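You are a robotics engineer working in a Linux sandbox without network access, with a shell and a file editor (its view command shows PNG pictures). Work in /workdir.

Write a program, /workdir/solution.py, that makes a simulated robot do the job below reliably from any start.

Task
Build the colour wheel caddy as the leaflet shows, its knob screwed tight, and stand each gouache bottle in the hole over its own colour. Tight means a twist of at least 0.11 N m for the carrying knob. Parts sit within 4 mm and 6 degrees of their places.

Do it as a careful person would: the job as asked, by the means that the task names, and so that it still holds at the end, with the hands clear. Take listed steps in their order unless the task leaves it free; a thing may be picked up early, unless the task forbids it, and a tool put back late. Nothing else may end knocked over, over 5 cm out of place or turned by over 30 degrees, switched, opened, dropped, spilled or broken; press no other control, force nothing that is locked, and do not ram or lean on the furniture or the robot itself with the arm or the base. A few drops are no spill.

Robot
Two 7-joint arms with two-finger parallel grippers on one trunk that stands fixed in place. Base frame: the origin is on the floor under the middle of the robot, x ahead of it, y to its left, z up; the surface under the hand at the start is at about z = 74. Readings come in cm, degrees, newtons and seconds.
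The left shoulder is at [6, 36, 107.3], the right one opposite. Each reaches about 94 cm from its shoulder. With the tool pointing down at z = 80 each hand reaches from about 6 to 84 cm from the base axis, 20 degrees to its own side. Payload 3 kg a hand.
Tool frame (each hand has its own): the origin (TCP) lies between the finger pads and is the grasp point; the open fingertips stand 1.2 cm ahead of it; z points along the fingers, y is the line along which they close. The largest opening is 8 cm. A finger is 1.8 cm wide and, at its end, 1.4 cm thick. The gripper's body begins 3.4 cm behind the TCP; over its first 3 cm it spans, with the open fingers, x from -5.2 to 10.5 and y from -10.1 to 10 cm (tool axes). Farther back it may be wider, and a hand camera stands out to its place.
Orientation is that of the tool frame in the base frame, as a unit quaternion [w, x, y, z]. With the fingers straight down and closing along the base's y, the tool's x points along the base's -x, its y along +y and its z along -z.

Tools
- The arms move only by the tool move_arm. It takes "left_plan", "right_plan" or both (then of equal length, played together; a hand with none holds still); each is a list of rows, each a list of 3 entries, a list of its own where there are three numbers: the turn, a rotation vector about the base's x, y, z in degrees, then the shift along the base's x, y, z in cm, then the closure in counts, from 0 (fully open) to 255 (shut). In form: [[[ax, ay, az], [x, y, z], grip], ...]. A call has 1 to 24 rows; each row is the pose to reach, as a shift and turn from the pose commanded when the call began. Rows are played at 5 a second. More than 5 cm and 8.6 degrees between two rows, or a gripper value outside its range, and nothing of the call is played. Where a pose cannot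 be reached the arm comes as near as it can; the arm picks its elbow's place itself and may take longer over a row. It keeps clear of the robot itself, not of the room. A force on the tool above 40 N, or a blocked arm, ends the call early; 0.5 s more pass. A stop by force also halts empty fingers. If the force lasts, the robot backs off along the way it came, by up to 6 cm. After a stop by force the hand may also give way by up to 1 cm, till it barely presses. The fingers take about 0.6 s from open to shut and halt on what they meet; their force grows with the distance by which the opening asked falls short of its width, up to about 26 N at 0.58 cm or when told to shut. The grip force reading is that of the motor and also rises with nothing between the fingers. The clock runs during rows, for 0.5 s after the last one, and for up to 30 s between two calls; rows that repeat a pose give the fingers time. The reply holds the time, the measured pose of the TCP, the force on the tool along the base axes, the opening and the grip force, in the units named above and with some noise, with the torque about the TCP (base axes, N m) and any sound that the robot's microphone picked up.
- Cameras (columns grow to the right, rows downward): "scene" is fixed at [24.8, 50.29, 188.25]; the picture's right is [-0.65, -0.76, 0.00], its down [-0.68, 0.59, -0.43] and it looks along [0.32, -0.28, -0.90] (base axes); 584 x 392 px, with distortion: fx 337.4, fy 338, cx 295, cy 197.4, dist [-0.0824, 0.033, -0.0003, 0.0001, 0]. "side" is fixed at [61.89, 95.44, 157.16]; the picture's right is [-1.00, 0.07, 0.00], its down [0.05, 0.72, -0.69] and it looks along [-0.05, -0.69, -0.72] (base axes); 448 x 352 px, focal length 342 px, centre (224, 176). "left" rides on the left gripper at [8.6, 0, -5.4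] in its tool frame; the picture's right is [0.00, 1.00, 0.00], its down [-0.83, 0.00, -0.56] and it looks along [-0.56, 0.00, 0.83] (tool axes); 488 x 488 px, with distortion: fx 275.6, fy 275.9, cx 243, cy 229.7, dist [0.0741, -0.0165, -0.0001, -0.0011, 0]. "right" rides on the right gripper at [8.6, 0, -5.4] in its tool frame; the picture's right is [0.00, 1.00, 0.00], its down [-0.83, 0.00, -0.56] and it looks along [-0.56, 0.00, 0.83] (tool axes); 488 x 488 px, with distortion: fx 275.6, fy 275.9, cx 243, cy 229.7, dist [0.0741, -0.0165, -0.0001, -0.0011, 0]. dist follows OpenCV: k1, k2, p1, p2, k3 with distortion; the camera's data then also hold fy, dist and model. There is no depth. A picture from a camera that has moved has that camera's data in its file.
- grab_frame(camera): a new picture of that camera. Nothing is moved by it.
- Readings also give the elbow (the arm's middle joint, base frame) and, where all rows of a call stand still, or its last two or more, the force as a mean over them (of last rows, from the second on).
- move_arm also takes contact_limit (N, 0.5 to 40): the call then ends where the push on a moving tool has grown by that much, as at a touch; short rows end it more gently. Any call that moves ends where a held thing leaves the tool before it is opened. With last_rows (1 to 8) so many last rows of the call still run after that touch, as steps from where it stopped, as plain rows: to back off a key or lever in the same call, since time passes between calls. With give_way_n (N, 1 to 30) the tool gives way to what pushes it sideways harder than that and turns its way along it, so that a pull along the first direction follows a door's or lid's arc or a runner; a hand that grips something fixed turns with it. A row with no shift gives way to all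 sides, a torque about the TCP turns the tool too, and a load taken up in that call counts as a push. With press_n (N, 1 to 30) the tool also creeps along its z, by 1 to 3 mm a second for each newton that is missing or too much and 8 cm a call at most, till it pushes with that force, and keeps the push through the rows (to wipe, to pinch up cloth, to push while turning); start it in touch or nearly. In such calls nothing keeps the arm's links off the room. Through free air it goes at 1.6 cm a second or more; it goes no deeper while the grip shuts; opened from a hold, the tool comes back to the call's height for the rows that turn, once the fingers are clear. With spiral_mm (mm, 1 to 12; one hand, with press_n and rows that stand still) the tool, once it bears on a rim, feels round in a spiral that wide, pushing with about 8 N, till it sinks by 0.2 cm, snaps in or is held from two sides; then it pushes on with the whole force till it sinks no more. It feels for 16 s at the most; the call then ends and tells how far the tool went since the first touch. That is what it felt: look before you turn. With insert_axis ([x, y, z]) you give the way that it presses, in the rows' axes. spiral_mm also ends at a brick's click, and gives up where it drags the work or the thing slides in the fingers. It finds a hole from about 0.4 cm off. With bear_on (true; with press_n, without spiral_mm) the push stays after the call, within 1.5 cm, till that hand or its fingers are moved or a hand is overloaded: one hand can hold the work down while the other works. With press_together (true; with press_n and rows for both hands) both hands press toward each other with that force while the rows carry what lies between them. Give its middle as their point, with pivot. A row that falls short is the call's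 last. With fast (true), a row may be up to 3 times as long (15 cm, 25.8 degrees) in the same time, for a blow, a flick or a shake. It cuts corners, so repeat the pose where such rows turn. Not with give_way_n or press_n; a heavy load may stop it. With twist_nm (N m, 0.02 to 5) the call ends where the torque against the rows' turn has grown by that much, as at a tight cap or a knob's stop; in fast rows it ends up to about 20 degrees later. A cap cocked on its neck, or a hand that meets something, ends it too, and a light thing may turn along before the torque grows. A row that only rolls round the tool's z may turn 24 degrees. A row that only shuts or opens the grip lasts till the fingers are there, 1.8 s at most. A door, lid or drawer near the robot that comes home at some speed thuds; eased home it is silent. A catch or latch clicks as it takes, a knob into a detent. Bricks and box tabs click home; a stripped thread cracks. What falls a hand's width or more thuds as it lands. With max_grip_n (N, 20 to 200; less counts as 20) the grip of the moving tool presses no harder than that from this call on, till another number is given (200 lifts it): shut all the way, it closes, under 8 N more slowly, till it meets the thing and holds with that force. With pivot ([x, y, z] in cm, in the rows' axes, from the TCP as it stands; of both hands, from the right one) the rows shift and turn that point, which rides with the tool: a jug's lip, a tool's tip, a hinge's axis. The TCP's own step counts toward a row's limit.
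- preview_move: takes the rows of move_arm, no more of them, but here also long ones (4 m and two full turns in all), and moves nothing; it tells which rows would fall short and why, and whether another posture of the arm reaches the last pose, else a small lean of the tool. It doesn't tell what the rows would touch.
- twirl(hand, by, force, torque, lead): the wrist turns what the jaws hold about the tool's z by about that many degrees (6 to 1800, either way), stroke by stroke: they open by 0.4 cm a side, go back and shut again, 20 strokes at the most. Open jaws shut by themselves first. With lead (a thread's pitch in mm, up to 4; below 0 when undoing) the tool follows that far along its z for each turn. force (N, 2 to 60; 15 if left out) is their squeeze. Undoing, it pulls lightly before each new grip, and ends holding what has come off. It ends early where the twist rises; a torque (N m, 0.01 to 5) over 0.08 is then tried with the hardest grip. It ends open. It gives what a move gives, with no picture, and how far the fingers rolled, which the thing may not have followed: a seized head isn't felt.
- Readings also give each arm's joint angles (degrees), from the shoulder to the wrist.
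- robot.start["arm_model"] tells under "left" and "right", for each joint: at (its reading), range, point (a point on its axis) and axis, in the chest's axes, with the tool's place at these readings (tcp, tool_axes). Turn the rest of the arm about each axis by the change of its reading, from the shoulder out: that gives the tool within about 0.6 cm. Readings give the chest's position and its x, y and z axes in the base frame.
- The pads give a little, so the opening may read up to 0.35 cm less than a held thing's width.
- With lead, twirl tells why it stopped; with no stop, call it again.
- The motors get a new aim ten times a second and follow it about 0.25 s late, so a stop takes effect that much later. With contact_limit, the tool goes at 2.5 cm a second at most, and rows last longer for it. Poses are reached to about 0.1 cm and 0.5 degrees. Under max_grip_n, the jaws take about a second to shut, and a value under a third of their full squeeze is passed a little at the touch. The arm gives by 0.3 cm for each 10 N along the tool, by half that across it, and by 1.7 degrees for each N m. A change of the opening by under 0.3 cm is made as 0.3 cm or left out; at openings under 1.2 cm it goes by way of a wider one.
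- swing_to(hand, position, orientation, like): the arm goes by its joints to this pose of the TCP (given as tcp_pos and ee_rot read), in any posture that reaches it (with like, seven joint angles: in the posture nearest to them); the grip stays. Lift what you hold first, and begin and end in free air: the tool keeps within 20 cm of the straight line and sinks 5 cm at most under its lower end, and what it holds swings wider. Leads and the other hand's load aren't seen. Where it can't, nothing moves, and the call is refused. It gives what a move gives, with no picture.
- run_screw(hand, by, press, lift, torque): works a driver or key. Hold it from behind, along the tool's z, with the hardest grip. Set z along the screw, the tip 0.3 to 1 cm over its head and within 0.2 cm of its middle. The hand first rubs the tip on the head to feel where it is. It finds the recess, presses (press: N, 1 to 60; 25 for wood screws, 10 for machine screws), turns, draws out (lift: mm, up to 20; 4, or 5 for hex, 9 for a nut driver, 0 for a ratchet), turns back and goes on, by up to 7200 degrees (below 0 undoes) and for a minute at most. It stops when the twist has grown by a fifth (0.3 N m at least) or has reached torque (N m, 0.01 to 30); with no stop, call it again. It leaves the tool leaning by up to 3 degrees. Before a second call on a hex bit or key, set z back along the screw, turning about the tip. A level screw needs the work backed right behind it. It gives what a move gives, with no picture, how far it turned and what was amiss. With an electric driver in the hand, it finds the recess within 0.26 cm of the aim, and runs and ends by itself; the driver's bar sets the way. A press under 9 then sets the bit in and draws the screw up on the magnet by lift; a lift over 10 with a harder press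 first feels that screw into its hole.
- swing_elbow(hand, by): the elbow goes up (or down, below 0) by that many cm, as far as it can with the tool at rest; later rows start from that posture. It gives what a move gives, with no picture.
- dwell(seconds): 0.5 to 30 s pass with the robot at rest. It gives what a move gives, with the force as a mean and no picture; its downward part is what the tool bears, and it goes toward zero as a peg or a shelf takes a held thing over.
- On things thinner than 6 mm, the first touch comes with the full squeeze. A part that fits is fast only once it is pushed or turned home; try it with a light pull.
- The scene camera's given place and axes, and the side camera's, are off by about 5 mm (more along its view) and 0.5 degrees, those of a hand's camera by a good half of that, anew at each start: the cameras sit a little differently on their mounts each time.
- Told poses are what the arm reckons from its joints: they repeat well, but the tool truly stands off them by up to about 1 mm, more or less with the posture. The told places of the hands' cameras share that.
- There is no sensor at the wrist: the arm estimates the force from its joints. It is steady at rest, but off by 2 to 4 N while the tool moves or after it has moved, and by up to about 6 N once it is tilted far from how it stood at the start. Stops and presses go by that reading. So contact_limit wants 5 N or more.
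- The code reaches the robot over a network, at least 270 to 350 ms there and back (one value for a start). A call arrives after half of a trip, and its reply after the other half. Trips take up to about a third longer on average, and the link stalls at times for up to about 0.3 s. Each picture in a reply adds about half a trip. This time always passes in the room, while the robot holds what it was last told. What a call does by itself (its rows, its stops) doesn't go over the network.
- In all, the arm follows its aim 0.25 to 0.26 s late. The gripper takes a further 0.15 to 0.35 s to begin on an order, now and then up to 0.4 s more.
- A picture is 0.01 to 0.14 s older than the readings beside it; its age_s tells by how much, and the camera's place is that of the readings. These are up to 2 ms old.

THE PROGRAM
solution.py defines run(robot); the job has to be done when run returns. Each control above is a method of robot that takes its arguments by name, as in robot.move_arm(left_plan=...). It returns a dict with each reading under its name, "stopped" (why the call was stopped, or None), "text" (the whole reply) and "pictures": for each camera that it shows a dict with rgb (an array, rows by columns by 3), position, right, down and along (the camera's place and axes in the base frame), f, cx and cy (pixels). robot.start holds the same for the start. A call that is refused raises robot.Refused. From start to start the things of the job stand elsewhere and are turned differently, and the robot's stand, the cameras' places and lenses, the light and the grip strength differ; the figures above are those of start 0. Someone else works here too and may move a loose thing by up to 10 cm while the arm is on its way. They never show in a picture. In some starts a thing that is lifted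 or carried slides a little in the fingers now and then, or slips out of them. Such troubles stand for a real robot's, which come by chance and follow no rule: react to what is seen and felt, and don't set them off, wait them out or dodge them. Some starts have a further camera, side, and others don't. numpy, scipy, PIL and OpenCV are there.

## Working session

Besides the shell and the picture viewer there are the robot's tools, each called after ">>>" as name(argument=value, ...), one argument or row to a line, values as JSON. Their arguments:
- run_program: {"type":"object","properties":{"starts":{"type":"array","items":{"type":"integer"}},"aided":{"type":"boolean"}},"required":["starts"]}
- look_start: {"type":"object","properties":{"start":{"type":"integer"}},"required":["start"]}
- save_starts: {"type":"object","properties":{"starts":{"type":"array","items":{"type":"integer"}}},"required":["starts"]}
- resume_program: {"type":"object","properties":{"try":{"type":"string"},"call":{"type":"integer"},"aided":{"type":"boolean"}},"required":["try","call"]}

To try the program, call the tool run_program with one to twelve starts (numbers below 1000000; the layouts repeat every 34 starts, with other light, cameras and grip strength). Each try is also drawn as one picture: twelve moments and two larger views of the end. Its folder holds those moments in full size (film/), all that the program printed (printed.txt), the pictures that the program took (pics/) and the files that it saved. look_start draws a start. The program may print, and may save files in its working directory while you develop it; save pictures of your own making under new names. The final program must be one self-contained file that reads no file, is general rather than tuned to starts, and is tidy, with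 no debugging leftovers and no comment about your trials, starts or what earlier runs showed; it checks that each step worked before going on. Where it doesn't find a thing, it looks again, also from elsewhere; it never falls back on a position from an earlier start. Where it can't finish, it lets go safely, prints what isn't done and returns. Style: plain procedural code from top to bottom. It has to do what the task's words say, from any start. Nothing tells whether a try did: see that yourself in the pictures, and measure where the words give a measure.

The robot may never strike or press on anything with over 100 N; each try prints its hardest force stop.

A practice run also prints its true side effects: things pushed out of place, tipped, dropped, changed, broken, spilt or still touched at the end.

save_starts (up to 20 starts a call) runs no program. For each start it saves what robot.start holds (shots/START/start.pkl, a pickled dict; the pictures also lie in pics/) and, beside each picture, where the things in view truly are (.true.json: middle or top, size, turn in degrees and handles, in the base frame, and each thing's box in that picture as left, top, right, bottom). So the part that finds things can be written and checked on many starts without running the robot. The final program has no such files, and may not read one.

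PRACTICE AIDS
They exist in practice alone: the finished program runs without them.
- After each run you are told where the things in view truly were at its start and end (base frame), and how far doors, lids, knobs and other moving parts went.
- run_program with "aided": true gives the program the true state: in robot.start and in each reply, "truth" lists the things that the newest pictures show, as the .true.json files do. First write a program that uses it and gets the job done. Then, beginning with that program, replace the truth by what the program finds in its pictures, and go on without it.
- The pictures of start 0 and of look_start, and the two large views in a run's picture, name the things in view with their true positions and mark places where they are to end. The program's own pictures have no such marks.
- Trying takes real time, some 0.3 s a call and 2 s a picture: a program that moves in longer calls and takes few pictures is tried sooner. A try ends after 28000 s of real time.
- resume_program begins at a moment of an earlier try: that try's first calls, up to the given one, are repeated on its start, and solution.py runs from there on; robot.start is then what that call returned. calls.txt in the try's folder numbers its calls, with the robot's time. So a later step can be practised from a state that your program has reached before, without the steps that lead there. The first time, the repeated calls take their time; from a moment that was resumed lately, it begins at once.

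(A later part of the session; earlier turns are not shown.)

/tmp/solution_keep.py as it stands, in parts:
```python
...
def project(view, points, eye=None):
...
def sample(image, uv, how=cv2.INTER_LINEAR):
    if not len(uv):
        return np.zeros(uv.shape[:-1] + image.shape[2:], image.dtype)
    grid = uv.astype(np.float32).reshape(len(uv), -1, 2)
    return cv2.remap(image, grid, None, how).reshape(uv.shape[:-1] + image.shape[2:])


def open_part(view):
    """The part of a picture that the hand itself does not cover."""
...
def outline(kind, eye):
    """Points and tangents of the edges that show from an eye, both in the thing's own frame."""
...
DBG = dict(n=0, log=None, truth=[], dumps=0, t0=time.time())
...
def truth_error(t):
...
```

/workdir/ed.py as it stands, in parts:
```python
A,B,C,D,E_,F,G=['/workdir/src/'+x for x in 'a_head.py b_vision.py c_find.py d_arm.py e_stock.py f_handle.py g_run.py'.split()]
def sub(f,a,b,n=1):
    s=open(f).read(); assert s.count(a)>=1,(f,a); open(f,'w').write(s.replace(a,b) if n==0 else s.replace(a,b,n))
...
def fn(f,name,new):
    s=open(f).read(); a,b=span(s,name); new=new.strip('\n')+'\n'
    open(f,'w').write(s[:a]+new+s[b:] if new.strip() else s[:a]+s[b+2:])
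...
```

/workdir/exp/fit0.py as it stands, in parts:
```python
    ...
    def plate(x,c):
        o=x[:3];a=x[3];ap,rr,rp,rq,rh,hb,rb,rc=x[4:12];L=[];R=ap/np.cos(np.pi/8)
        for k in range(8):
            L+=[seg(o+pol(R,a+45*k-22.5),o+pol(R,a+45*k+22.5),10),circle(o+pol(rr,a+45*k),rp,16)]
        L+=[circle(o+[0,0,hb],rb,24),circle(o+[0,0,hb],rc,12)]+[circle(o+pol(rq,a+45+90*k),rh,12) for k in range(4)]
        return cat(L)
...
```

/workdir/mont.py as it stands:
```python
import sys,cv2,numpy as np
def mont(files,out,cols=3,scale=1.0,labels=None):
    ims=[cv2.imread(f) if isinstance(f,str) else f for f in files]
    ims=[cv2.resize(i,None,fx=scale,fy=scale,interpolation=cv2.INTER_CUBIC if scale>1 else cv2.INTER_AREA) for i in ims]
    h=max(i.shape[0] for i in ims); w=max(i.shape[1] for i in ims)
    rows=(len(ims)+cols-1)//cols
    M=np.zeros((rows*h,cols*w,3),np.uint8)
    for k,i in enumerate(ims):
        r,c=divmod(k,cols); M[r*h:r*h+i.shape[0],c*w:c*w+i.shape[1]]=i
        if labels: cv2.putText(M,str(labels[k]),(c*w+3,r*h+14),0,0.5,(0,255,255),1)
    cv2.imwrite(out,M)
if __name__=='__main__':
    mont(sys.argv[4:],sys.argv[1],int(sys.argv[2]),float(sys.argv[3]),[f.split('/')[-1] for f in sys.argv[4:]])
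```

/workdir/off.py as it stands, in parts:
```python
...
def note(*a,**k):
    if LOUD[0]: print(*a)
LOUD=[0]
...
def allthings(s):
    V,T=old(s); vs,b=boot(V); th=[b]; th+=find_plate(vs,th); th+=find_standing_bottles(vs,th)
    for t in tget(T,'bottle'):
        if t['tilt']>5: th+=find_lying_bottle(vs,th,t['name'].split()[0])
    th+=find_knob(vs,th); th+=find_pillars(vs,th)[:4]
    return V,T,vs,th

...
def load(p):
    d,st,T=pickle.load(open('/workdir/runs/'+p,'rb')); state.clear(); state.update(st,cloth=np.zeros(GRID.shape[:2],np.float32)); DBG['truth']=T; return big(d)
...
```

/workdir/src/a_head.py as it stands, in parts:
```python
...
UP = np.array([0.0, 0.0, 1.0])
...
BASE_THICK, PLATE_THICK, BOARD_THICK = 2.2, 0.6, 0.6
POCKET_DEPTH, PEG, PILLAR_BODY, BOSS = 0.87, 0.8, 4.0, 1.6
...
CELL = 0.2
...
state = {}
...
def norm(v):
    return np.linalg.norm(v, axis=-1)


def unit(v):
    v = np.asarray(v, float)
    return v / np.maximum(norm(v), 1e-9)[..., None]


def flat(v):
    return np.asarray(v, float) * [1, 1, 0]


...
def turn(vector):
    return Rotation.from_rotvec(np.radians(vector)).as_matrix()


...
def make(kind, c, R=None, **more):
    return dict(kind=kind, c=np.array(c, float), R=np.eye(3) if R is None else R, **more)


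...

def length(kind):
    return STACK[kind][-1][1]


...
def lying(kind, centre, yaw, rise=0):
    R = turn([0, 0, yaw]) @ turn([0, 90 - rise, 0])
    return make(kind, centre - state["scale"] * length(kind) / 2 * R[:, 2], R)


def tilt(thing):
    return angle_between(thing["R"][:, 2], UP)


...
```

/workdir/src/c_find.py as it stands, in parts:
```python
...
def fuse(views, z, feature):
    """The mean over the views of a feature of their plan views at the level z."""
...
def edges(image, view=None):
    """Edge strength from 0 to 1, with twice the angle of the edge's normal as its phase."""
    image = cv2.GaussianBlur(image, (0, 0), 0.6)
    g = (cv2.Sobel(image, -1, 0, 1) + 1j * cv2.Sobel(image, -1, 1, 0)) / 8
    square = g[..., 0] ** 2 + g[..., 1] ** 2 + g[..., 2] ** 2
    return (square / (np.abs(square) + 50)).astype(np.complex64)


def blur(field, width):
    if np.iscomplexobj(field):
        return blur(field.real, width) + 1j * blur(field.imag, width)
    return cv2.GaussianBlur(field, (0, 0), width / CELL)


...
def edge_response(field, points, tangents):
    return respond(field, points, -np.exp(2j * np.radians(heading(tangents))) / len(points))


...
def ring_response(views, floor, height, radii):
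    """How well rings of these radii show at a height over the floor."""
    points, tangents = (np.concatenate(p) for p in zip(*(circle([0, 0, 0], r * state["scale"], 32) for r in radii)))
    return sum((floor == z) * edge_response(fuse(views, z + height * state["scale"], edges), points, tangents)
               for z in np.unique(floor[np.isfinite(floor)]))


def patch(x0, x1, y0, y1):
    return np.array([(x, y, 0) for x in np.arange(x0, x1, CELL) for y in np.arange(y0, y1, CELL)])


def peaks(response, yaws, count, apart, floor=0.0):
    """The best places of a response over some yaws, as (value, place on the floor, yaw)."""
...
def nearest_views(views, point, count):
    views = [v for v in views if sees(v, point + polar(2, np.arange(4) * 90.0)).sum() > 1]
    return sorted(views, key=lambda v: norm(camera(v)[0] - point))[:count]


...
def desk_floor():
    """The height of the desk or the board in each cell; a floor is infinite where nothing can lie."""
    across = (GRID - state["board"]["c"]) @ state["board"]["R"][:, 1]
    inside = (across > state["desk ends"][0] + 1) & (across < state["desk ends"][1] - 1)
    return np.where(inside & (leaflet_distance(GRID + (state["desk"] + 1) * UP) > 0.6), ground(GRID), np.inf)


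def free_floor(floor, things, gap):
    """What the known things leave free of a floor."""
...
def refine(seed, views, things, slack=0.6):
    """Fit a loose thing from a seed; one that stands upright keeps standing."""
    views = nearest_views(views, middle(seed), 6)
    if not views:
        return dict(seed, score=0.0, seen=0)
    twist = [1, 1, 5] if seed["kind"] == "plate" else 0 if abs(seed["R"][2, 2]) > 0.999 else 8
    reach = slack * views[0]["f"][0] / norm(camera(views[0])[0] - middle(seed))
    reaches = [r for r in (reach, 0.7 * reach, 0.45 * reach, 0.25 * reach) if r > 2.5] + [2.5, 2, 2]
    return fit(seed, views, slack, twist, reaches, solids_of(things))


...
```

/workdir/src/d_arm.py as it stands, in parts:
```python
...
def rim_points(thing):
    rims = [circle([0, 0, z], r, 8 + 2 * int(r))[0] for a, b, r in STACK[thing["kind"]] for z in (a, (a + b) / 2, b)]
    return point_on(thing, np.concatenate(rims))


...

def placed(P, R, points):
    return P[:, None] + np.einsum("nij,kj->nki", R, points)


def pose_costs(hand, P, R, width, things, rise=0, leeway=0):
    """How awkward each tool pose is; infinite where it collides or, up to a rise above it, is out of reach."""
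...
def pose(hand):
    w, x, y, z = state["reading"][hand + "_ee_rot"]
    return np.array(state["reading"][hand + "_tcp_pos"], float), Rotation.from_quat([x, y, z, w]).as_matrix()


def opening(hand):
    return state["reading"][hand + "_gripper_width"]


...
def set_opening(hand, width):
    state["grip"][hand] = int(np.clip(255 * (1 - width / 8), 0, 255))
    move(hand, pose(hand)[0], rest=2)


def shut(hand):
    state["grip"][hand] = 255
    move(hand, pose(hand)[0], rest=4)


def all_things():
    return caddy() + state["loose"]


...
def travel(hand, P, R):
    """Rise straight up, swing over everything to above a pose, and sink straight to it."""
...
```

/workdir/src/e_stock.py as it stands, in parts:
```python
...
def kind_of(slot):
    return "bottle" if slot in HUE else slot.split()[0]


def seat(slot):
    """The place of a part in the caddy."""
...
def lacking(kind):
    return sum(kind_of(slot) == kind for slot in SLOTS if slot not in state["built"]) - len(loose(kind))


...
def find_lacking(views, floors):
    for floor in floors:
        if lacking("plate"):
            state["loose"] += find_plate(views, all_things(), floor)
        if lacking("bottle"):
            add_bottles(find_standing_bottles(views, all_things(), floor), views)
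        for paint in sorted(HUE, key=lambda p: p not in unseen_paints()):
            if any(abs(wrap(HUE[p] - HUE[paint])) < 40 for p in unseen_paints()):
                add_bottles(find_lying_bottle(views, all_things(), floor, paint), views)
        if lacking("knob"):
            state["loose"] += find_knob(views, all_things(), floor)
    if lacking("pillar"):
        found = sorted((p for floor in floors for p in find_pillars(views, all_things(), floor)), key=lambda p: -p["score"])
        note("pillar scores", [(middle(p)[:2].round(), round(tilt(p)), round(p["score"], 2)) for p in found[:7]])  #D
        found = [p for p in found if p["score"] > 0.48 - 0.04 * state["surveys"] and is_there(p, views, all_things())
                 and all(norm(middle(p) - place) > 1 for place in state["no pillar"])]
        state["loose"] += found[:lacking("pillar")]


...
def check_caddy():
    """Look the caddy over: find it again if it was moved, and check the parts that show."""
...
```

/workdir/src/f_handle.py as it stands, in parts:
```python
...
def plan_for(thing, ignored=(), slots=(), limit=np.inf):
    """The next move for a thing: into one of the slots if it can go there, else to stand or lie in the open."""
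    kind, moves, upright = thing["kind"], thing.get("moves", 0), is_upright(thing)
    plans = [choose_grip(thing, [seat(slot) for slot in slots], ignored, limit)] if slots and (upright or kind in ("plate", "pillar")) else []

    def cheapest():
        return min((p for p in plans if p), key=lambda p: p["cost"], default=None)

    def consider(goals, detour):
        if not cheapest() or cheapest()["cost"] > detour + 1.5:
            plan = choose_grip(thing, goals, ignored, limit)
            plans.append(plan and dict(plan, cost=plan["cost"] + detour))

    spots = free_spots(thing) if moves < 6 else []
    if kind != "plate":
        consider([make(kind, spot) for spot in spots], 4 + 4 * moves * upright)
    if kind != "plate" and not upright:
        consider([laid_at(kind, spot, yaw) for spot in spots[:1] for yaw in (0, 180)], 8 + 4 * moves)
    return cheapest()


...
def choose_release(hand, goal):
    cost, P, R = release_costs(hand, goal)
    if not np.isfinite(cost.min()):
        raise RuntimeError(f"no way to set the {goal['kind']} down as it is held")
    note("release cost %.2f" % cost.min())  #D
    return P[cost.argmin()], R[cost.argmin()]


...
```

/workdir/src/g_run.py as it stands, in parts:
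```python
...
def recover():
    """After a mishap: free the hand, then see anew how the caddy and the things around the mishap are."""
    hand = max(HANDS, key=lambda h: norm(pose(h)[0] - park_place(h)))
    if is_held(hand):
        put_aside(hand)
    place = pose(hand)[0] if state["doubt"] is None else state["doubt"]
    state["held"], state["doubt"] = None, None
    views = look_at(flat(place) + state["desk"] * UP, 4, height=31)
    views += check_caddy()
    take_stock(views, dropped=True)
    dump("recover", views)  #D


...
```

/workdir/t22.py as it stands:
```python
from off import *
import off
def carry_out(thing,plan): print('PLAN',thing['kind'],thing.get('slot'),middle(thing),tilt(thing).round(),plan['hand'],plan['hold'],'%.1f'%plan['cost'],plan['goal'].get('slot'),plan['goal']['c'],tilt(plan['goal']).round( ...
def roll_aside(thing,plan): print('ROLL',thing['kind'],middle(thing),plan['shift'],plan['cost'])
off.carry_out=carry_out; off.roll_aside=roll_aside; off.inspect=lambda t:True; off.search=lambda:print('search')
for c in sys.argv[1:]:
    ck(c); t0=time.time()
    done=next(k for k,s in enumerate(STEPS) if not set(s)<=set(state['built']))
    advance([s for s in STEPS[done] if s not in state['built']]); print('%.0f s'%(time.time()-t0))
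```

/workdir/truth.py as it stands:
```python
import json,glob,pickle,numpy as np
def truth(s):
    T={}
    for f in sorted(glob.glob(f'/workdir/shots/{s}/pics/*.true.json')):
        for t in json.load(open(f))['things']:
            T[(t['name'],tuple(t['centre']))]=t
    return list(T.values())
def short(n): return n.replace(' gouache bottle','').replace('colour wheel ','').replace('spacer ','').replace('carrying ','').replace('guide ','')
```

```bash
cd /workdir && cat dbg.py build.py ed.py && sed -n '/^def check_hold/,/^def release_costs/p' src/f_handle.py | tail -42
```

```text
# ---- development aids
import pickle, time, os
np.set_printoptions(precision=2, suppress=True, linewidth=200)
DBG = dict(n=0, log=None, truth=[], dumps=0, t0=time.time())
RESUME = None


def note(*a, brief=0, count=0, loud=0):
    if DBG["log"] is None:
        DBG["log"] = open("log.txt", "w", buffering=1)
    r = state.get("reading", {})
    if brief or count:
        DBG["n"] += 1
    if brief:
        h = a[1].get("hand") or DBG.get("hand", "left")
        a = (*a, *[x for h in HANDS if norm(np.array(r[h + "_tcp_pos"]) - park_place(h)) > 2 for x in (h[0], r[h + "_tcp_pos"], "F", r.get(h + "_mean force", r[h + "_wrist_force"]), "w", r[h + "_gripper_width"])], "STOP " + str(r["stopped"]) if r["stopped"] else "",
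             {k: v for k, v in r.items() if not k.startswith(("left_", "right_", "chest", "left joints", "right joints", "stopped")) and k not in ("t", "text", "truth", "pictures", "stopped")} or "")
    line = "%4d t%6.1f r%4.0f " % (DBG["n"], r.get("t", 0), time.time() - DBG["t0"]) + " ".join(str(x) for x in a).replace("np.float64", "").replace("np.int64", "").replace("array", "")
    DBG["log"].write(line + "\n")
    if loud > 1:
        print(line)


def truth_error(t):
    c = [x for x in DBG["truth"] if t["kind"] in x["name"]]
    if not c:
        return ""
    m = middle(t) + state["scale"] * {"plate": 0.5, "base": 2.6}.get(t["kind"], 0) * t["R"][:, 2]
    x = min(c, key=lambda x: norm(m - x["centre"]))
    return "TRUE[%s e%s tilt %.1f/%s]" % (x["name"].split()[0], m - x["centre"], tilt(t), x["tilt"])


def small(v):
    if isinstance(v, dict) and "image" in v:
        return dict({k: x for k, x in v.items() if k not in ("mask", "masked")}, image=np.round(v["image"]).astype(np.uint8))
    return type(v)(small(x) for x in v) if isinstance(v, (list, tuple)) else v


def dump(tag, data):
    DBG["dumps"] += 1
    pickle.dump((small(data), {k: v for k, v in state.items() if k not in ("robot", "cloth")}, DBG["truth"]), open("d_%s_%04d.pkl" % (tag, DBG["n"]), "wb"))


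def checkpoint(tag):
    note("CHECKPOINT", tag)
    pickle.dump(({k: (np.float16(v) if k == "cloth" else v) for k, v in state.items() if k != "robot"}, DBG["n"]), open("c_%04d.pkl" % DBG["n"], "wb"))
    DBG.setdefault("tags", []).append(tag)
    return DBG["tags"][-16:] == [tag] * 16


def resume(robot):
    grab = robot.grab_frame
    DBG["truth"] = robot.start.get("truth", [])

    def spy(**k):
        r = grab(**k)
        new = DBG["new"] = r.get("truth", [])
        DBG["truth"] = new + [x for x in DBG["truth"] if not any(x["name"] == y["name"] and ("pillar" not in x["name"] or norm(np.array(x["centre"]) - y["centre"]) < 6) for y in new)]
        return r
    robot.grab_frame = spy
    if RESUME:
        st, DBG["n"] = pickle.load(open(RESUME, "rb"))
        state.update(st, cloth=np.float32(st["cloth"]))
    return RESUME


def from_dump(robot, path):
    resume(robot)
    data, st, DBG["truth"] = pickle.load(open("/workdir/runs/" + path, "rb"))
    state.update(st, robot=robot, cloth=np.zeros(GRID.shape[:2], np.float32))
    if "left_tcp_pos" in robot.start:
        state["reading"] = robot.start
    return data


def tr(kind, near):
    x = min([x for x in DBG["new"] if kind in x["name"]] + [dict(centre=[0, 0, 0], tilt=99)], key=lambda x: norm(np.array(x["centre"]) - near))
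    return x["centre"], x["tilt"]


def brief(*kinds):
    return " ".join("%s%s/%s/%s" % (x["name"].split()[-1][:3], x["centre"], x["tilt"], x.get("turn", x.get("yaw"))) for k in kinds for x in DBG["new"] if k in x["name"])


def report():
    print("built", len(state["built"]), "calls", DBG["n"], "real %.0f" % (time.time() - DBG["t0"]))
import glob,sys
# build.py [final] [checkpoint.pkl] [experiment.py]
src=''.join(open(f).read() for f in sorted(glob.glob('/workdir/src/*.py')))
if 'final' in sys.argv:
    src='\n'.join(l for l in src.split('\n') if not l.endswith('#D')).replace('  #F','')
else:
    src='\n'.join(l for l in src.split('\n') if not l.endswith('#F'))
    d=open('/workdir/dbg.py').read()
    for a in sys.argv[1:]:
        if a.endswith('.pkl'): d=d.replace('RESUME = None','RESUME = %r'%('/workdir/runs/'+a))
        if a.endswith('.py'): d+='\n'+open(a).read()
    src+=d
compile(src,'solution.py','exec'); open('/workdir/solution.py','w').write(src); print(len(src.split('\n')),'lines')
A,B,C,D,E_,F,G=['/workdir/src/'+x for x in 'a_head.py b_vision.py c_find.py d_arm.py e_stock.py f_handle.py g_run.py'.split()]
def sub(f,a,b,n=1):
    s=open(f).read(); assert s.count(a)>=1,(f,a); open(f,'w').write(s.replace(a,b) if n==0 else s.replace(a,b,n))
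import re
def span(s,name):
    a=s.index('\ndef %s('%name)+1; m=re.search(r'\n\n\n(?=def |# ---)',s[a:]); return a,(a+m.start()+1 if m else len(s.rstrip('\n'))+1)
def fn(f,name,new):
    s=open(f).read(); a,b=span(s,name); new=new.strip('\n')+'\n'
    open(f,'w').write(s[:a]+new+s[b:] if new.strip() else s[:a]+s[b+2:])
def show(f,name):
    s=open(f).read(); a,b=span(s,name); print(s[a:b])
        return fit_in_hand(found, view, 0.01, [2])["score"] - fit_in_hand(found, old_view, 0.01, [2])["score"]

    def match(found):
        return skin_match(skin(before, old_view), skin(found, view))

    def better(found, slides, sides, swings):
        axis = before["R"][:, 2]
        fits = [fit_in_hand(dict(before, c=R @ (before["c"] + slide * axis + side * np.cross(axis, [0, 1, 0])), R=R @ before["R"]), view)
                for slide in slides for side in sides for R in turn(np.outer(swings, [0, 1, 0]))]
        fits = [fit_in_hand(t, view) for t in fits if t["score"] > 0.9 * found["score"] and gain(t) > enough]
        fits = [t for t in fits if t["score"] > max(1.12 * found["score"], 0.5) and match(t) > 0.8 * match(found)]
        return max(fits, key=lambda t: t["score"] * match(t), default=found)

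    note("hold", held["kind"], "same %.2f" % sameness(before, view, old_view), truth_error(in_room(held, view["P"], view["R"])))  #D
    if sameness(before, view, old_view) > 0.65:
        state["as seen"] = before, view
        return view
    enough = max(0.6 + 2 * gain(before), 0.1)
    found = better(fit_in_hand(fit_in_hand(before, view), view), np.arange(-2.4, 2.5, 0.4), [0], [0])
    if change(found) > 0.35 or found["score"] < 0.8 * before["score"]:
        found = better(found, np.arange(-2.1, 2.2, 0.7), [0, -0.5, 0.5], [0, -8, 8, -18, 18, -30, 30, -44, 44, -58, 58])
    note("hold", held["kind"], "SLID" * int(gain(found) > enough), "%.2f" % change(found), middle(found) - middle(before), "turn", turn_vector(found["R"] @ before["R"].T), "score %.2f/%.2f gain %.2f/%.2f" % (found["score"], before["score"], gain(found), gain(before)), truth_error(in_room(held, view["P"], view["R"])))  #D
    if gain(found) > enough:
        dump("hold", (view, held, before, found, old_view))  #D
        spin = found["R"] @ before["R"].T
        state["held"], state["as seen"] = dict(held, c=found["c"] + spin @ (held["c"] - before["c"]), R=spin @ held["R"]), (found, view)
    return view


def tool_for(hand, goal, R):
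    """The tool pose nearest to the axes R that brings the held thing to a goal."""
    held = state["held"]
    R = turn_onto(R @ held["R"][:, 2], goal["R"][:, 2]) @ R
    if held["kind"] == "plate":
        R = turn([0, 0, wrap(heading(goal["R"][:, 0]) - heading(R @ held["R"][:, 0]), 90)]) @ R
    P = goal["c"] - R @ held["c"]
    if not np.isfinite(pose_costs(hand, P[None] + 0.3 * UP, R[None], opening(hand), all_things(), leeway=0.3)[0]):
        raise RuntimeError(f"the {goal['kind']} has shifted too far in the fingers")
    return P, R


def release_costs(hand, goal):
```

```bash
cd /workdir && cat > e1.py <<'E'
from ed import *
fn(C,'find_plate','''
def plate_match(C, R, views):
    """How well the outline of the plate's top lies on edges, for a batch of poses."""
    (points, tangents), total = outline("plate", 100 * UP), 0
    for view in views:
        field = blur(edges(view["image"]), 2 * CELL) * open_part(view)
        uv, ahead = (project(view, placed(C, R, state["scale"] * p)) for p in (points, points + 0.01 * tangents))
        phase = (unit(ahead - uv) @ [1j, 1]) ** 2
        total -= (sample(field.real, uv) * phase.real + sample(field.imag, uv) * phase.imag).mean(1)
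    return total


def leaning_plates(views, floor):
    """Likely poses of a plate that has fallen onto something, found from the top of its boss."""
    tops, level = [], np.where(np.isfinite(floor), floor.min(), np.inf)
    for height in np.arange(3, 12, 0.8):
        response = np.minimum(*(ring_response(views, level, height, [radius]) for radius in (1.59, 0.433)))
        tops += peaks(lambda R: response, [0], 3, 2, level + height * state["scale"])
    leans = 20 * patch(-2.2, 2.3, -2.2, 2.3)
    R = np.concatenate([turn(leans[norm(leans) < 45]) @ turn([0, 0, yaw]) for yaw in range(0, 45, 5)])
    for _, top, _ in sorted(tops, key=lambda t: -t[0])[:8]:
        C = top - BOSS * state["scale"] * R[:, :, 2]
        best = np.argmax(plate_match(C, R, nearest_views(views, top, 4)))
        yield make("plate", C[best], R[best])


def level_plates(views, floor):
    field = fuse(views, floor.min() + BOARD_THICK + PLATE_THICK, edges)
    points, tangents = outline("plate", 100 * UP)
    spots = peaks(lambda R: edge_response(field, state["scale"] * points @ R.T, tangents @ R.T), np.arange(0, 90, 3), 3, 5, floor)
    return [make("plate", place + PLATE_THICK * UP, turn([0, 0, yaw])) for _, place, yaw in spots]


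def find_plate(views, things):
    for seeds in (level_plates(views, free_floor(desk_floor(), things, 5)), leaning_plates(views, desk_floor())):
        plates = [refine(dict(seed, R=seed["R"] @ turn([0, 0, more])), views, things) for seed in seeds for more in (0, 45)]
        note("plates", [(p["c"].round(1), round(tilt(p)), round(p["score"], 2), p["seen"]) for p in plates])  #D
        plates = sorted((plate for plate in plates if plate["score"] > 0.55 and plate["seen"] > 200), key=lambda t: -t["score"])
        if plates:
            break
    return plates[:1]
''')
sub(C,'''twist = [1, 1, 5] if seed["kind"] == "plate" else 0 if abs(seed["R"][2, 2]) > 0.999 else 8''','''twist = 8 if abs(seed["R"][2, 2]) < 0.999 else [1, 1, 5] if seed["kind"] == "plate" else 0''')
sub(E_,'''    for floor in floors:
        if lacking("plate"):
            state["loose"] += find_plate(views, all_things(), floor)
''','''    if lacking("plate"):
        state["loose"] += find_plate(views, all_things())
    for floor in floors:
''')
s=open(D).read(); a='''def placed(P, R, points):
    return P[:, None] + np.einsum("nij,kj->nki", R, points)


'''
assert a in s; open(D,'w').write(s.replace(a,''))
sub(A,'def length(kind):',a+'def length(kind):')
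E
python3 e1.py && cat > t42.py <<'E'
from off import *
LOUD[0]=1
for p in sys.argv[1:]:
    V=load(p); state['loose']=[t for t in state['loose'] if t['kind']!='plate']
    for vs in (V[:4],V):
        t0=time.time(); r=find_plate(vs,all_things()); print(p,[(t['c'],t['score'],truth_error(t)) for t in r],'%.0f s'%(time.time()-t0))
E
python3 t42.py 033_start96/d_recover_0326.pkl | sed 's/np.float64//g; s/array//g' | cut -c1-900
```

```text
plates [(([73.4, 10.8, 75.5]), 1, (0.4), 961), (([73.4, 10.8, 75.5]), 1, (0.37), 957), (([63.2, 17.1, 75.1]), 0, (0.17), 869), (([63.1, 17.2, 75. ]), 0, (0.16), 877), (([57.4, 24.6, 74.9]), 0, (0.14), 511), (([57.4, 24.4, 74.9]), 0, (0.14), 508)]
plates [(([73.4, 10.9, 76.2]), 8, (0.81), 1043), (([73.4, 10.9, 76.2]), 8, (0.92), 1048), (([73.4, 10.9, 76.2]), 8, (0.81), 1043), (([73.4, 10.9, 76.2]), 8, (0.92), 1048), (([59.8, 27.7, 75.5]), 42, (0.22), 442), (([59.8, 27.7, 75.5]), 43, (0.2), 449), (([73.4, 10.9, 76.2]), 8, (0.81), 1043), (([73.4, 10.9, 76.2]), 8, (0.92), 1048), (([63.3, -1.4, 75.5]), 47, (0.3), 441), (([63.4, -1.4, 75.5]), 46, (0.29), 400), (([ 84. , -13.1,  79.9]), 27, (0.34), 244), (([ 84., -13.,  80.]), 27, (0.31), 229), (([ 81.8, -10. ,  82.9]), 43, (0.21), 199), (([81.6, -9.9, 82.9]), 44, (0.21), 192), (([ 84.2, -12.1,  81.8]), 39, (0.34), 468), (([ 84.1, -12. ,  81.8]), 39, (0.34), 466)]
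033_start96/d_recover_0326.pkl [(([73.4 , 10.89, 76.24]), (0.9187537804519216), 'TRUE[guide e[ 0.01 -0.04 -0.08] tilt 8.3/8]')] 9 s
plates [(([73.4, 10.8, 75.4]), 0, (0.36), 1378), (([73.4, 10.8, 75.3]), 0, (0.34), 1373), (([57.5, 24.8, 75.2]), 0, (0.16), 697), (([57.5, 24.8, 75.1]), 0, (0.15), 696), (([63.3, 17.2, 75.1]), 0, (0.16), 1360), (([63.2, 17.2, 75. ]), 0, (0.15), 1368)]
plates [(([ 68.9, -25.5,  81.6]), 30, (0.22), 256), (([ 68.9, -25.9,  81.7]), 30, (0.23), 261), (([ 69. , -26.8,  81.2]), 30, (0.2), 252), (([ 68.9, -26.8,  81.2]), 31, (0.19), 246), (([ 68.9, -24.1,  82.5]), 25, (0.25), 453), (([ 68.9, -24.2,  82.4]), 25, (0.25), 432), (([ 69.7, -28. ,  79.9]), 23, (0.23), 410), (([ 69.6, -28.1,  79.9]), 22, (0.24), 386), (([ 61.5, -18.8,  82.5]), 24, (0.14), 936), (([ 61.5, -18.9,  82.5]), 24, (0.15), 949), (([ 68.7, -23.2,  83.1]), 24, (0.29), 469), (([ 68.7, -22.9,  83.2]), 23, (0.26), 454), (([ 70.2, -28.9,  79.2]), 25, (0.33), 350), (([ 70.2, -28.8,  79.2]), 24, (0.29), 366), (([80.7, -9.3, 83.5]), 43, (0.26), 617), (([81. , -9.1, 83.4]), 43, (0.29), 611)]
033_start96/d_recover_0326.pkl [] 8 s
```

```bash
cd /workdir && cat > e2.py <<'E'
from ed import *
fn(F,'laid_at','''
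def laid_at(kind, spot, yaw, dip=0):
    """A thing that lies at a spot or, with its top end dipped, is about to."""
    thing = lying(kind, spot, yaw, 9 * (kind == "knob") - dip)
    return dict(thing, c=thing["c"] + (spot[2] - rim_points(thing)[:, 2].min()) * UP)
''')
sub(F,'''consider([laid_at(kind, spot, yaw) for spot in spots[:1] for yaw in (0, 180)], 8 + 4 * moves)''','''consider([laid_at(kind, spot, yaw, 25 * (tilt(thing) > 135)) for spot in spots[:1] for yaw in (0, 180)], 8 + 4 * moves)''')
sub(G,'''    views += check_caddy()
''','''    find_lacking(views, [])
    views += check_caddy()
''')
sub(E_,'''    if lacking("plate"):
''','''    if lacking("plate") and views:
''')
E
python3 e2.py; python3 t22.py 033_start87/c_0350.pkl
cat > x_drop.py <<'E'

DROPS = dict(plate=3, knob=2, bottle=3, pillar=0)
_put_in = put_in
MISHAP_LIMIT = 22
def put_in(hand, slot):
    kind = kind_of(slot)
    rng = DBG.setdefault("rng", np.random.default_rng(int(1000 * abs(state["base"]["c"][1]))))
    if DROPS[kind] and (kind != "bottle" or rng.random() < 0.4):
        DROPS[kind] -= 1
        P, R = choose_release(hand, seat(slot))
        rise = dict(plate=7.5, knob=6, bottle=11, pillar=9)[kind]
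        off = unit(flat(pose(hand)[0] - P)) @ turn([0, 0, rng.uniform(-25, 25)]) * rng.choice([0.5, 2, 4, 6, 9, 12, 15])
        travel(hand, P + off + rise * UP, R)
        note("MISHAP forced drop", kind, off)
        set_opening(hand, opening(hand) + 1)
        set_opening(hand, opening(hand) + 0.4)
        shut(hand)
        raise RuntimeError("dropped")
    return _put_in(hand, slot)
E
python3 build.py x_drop.py
```

```text
PLAN knob None [ 32.16 -12.32  76.52] 180.0 right ((2.4, -120, 0.1, 2.0), np.int64(135)) 9.7 None [47.12 -0.   76.57] 106.0
19 s
2305 lines
```

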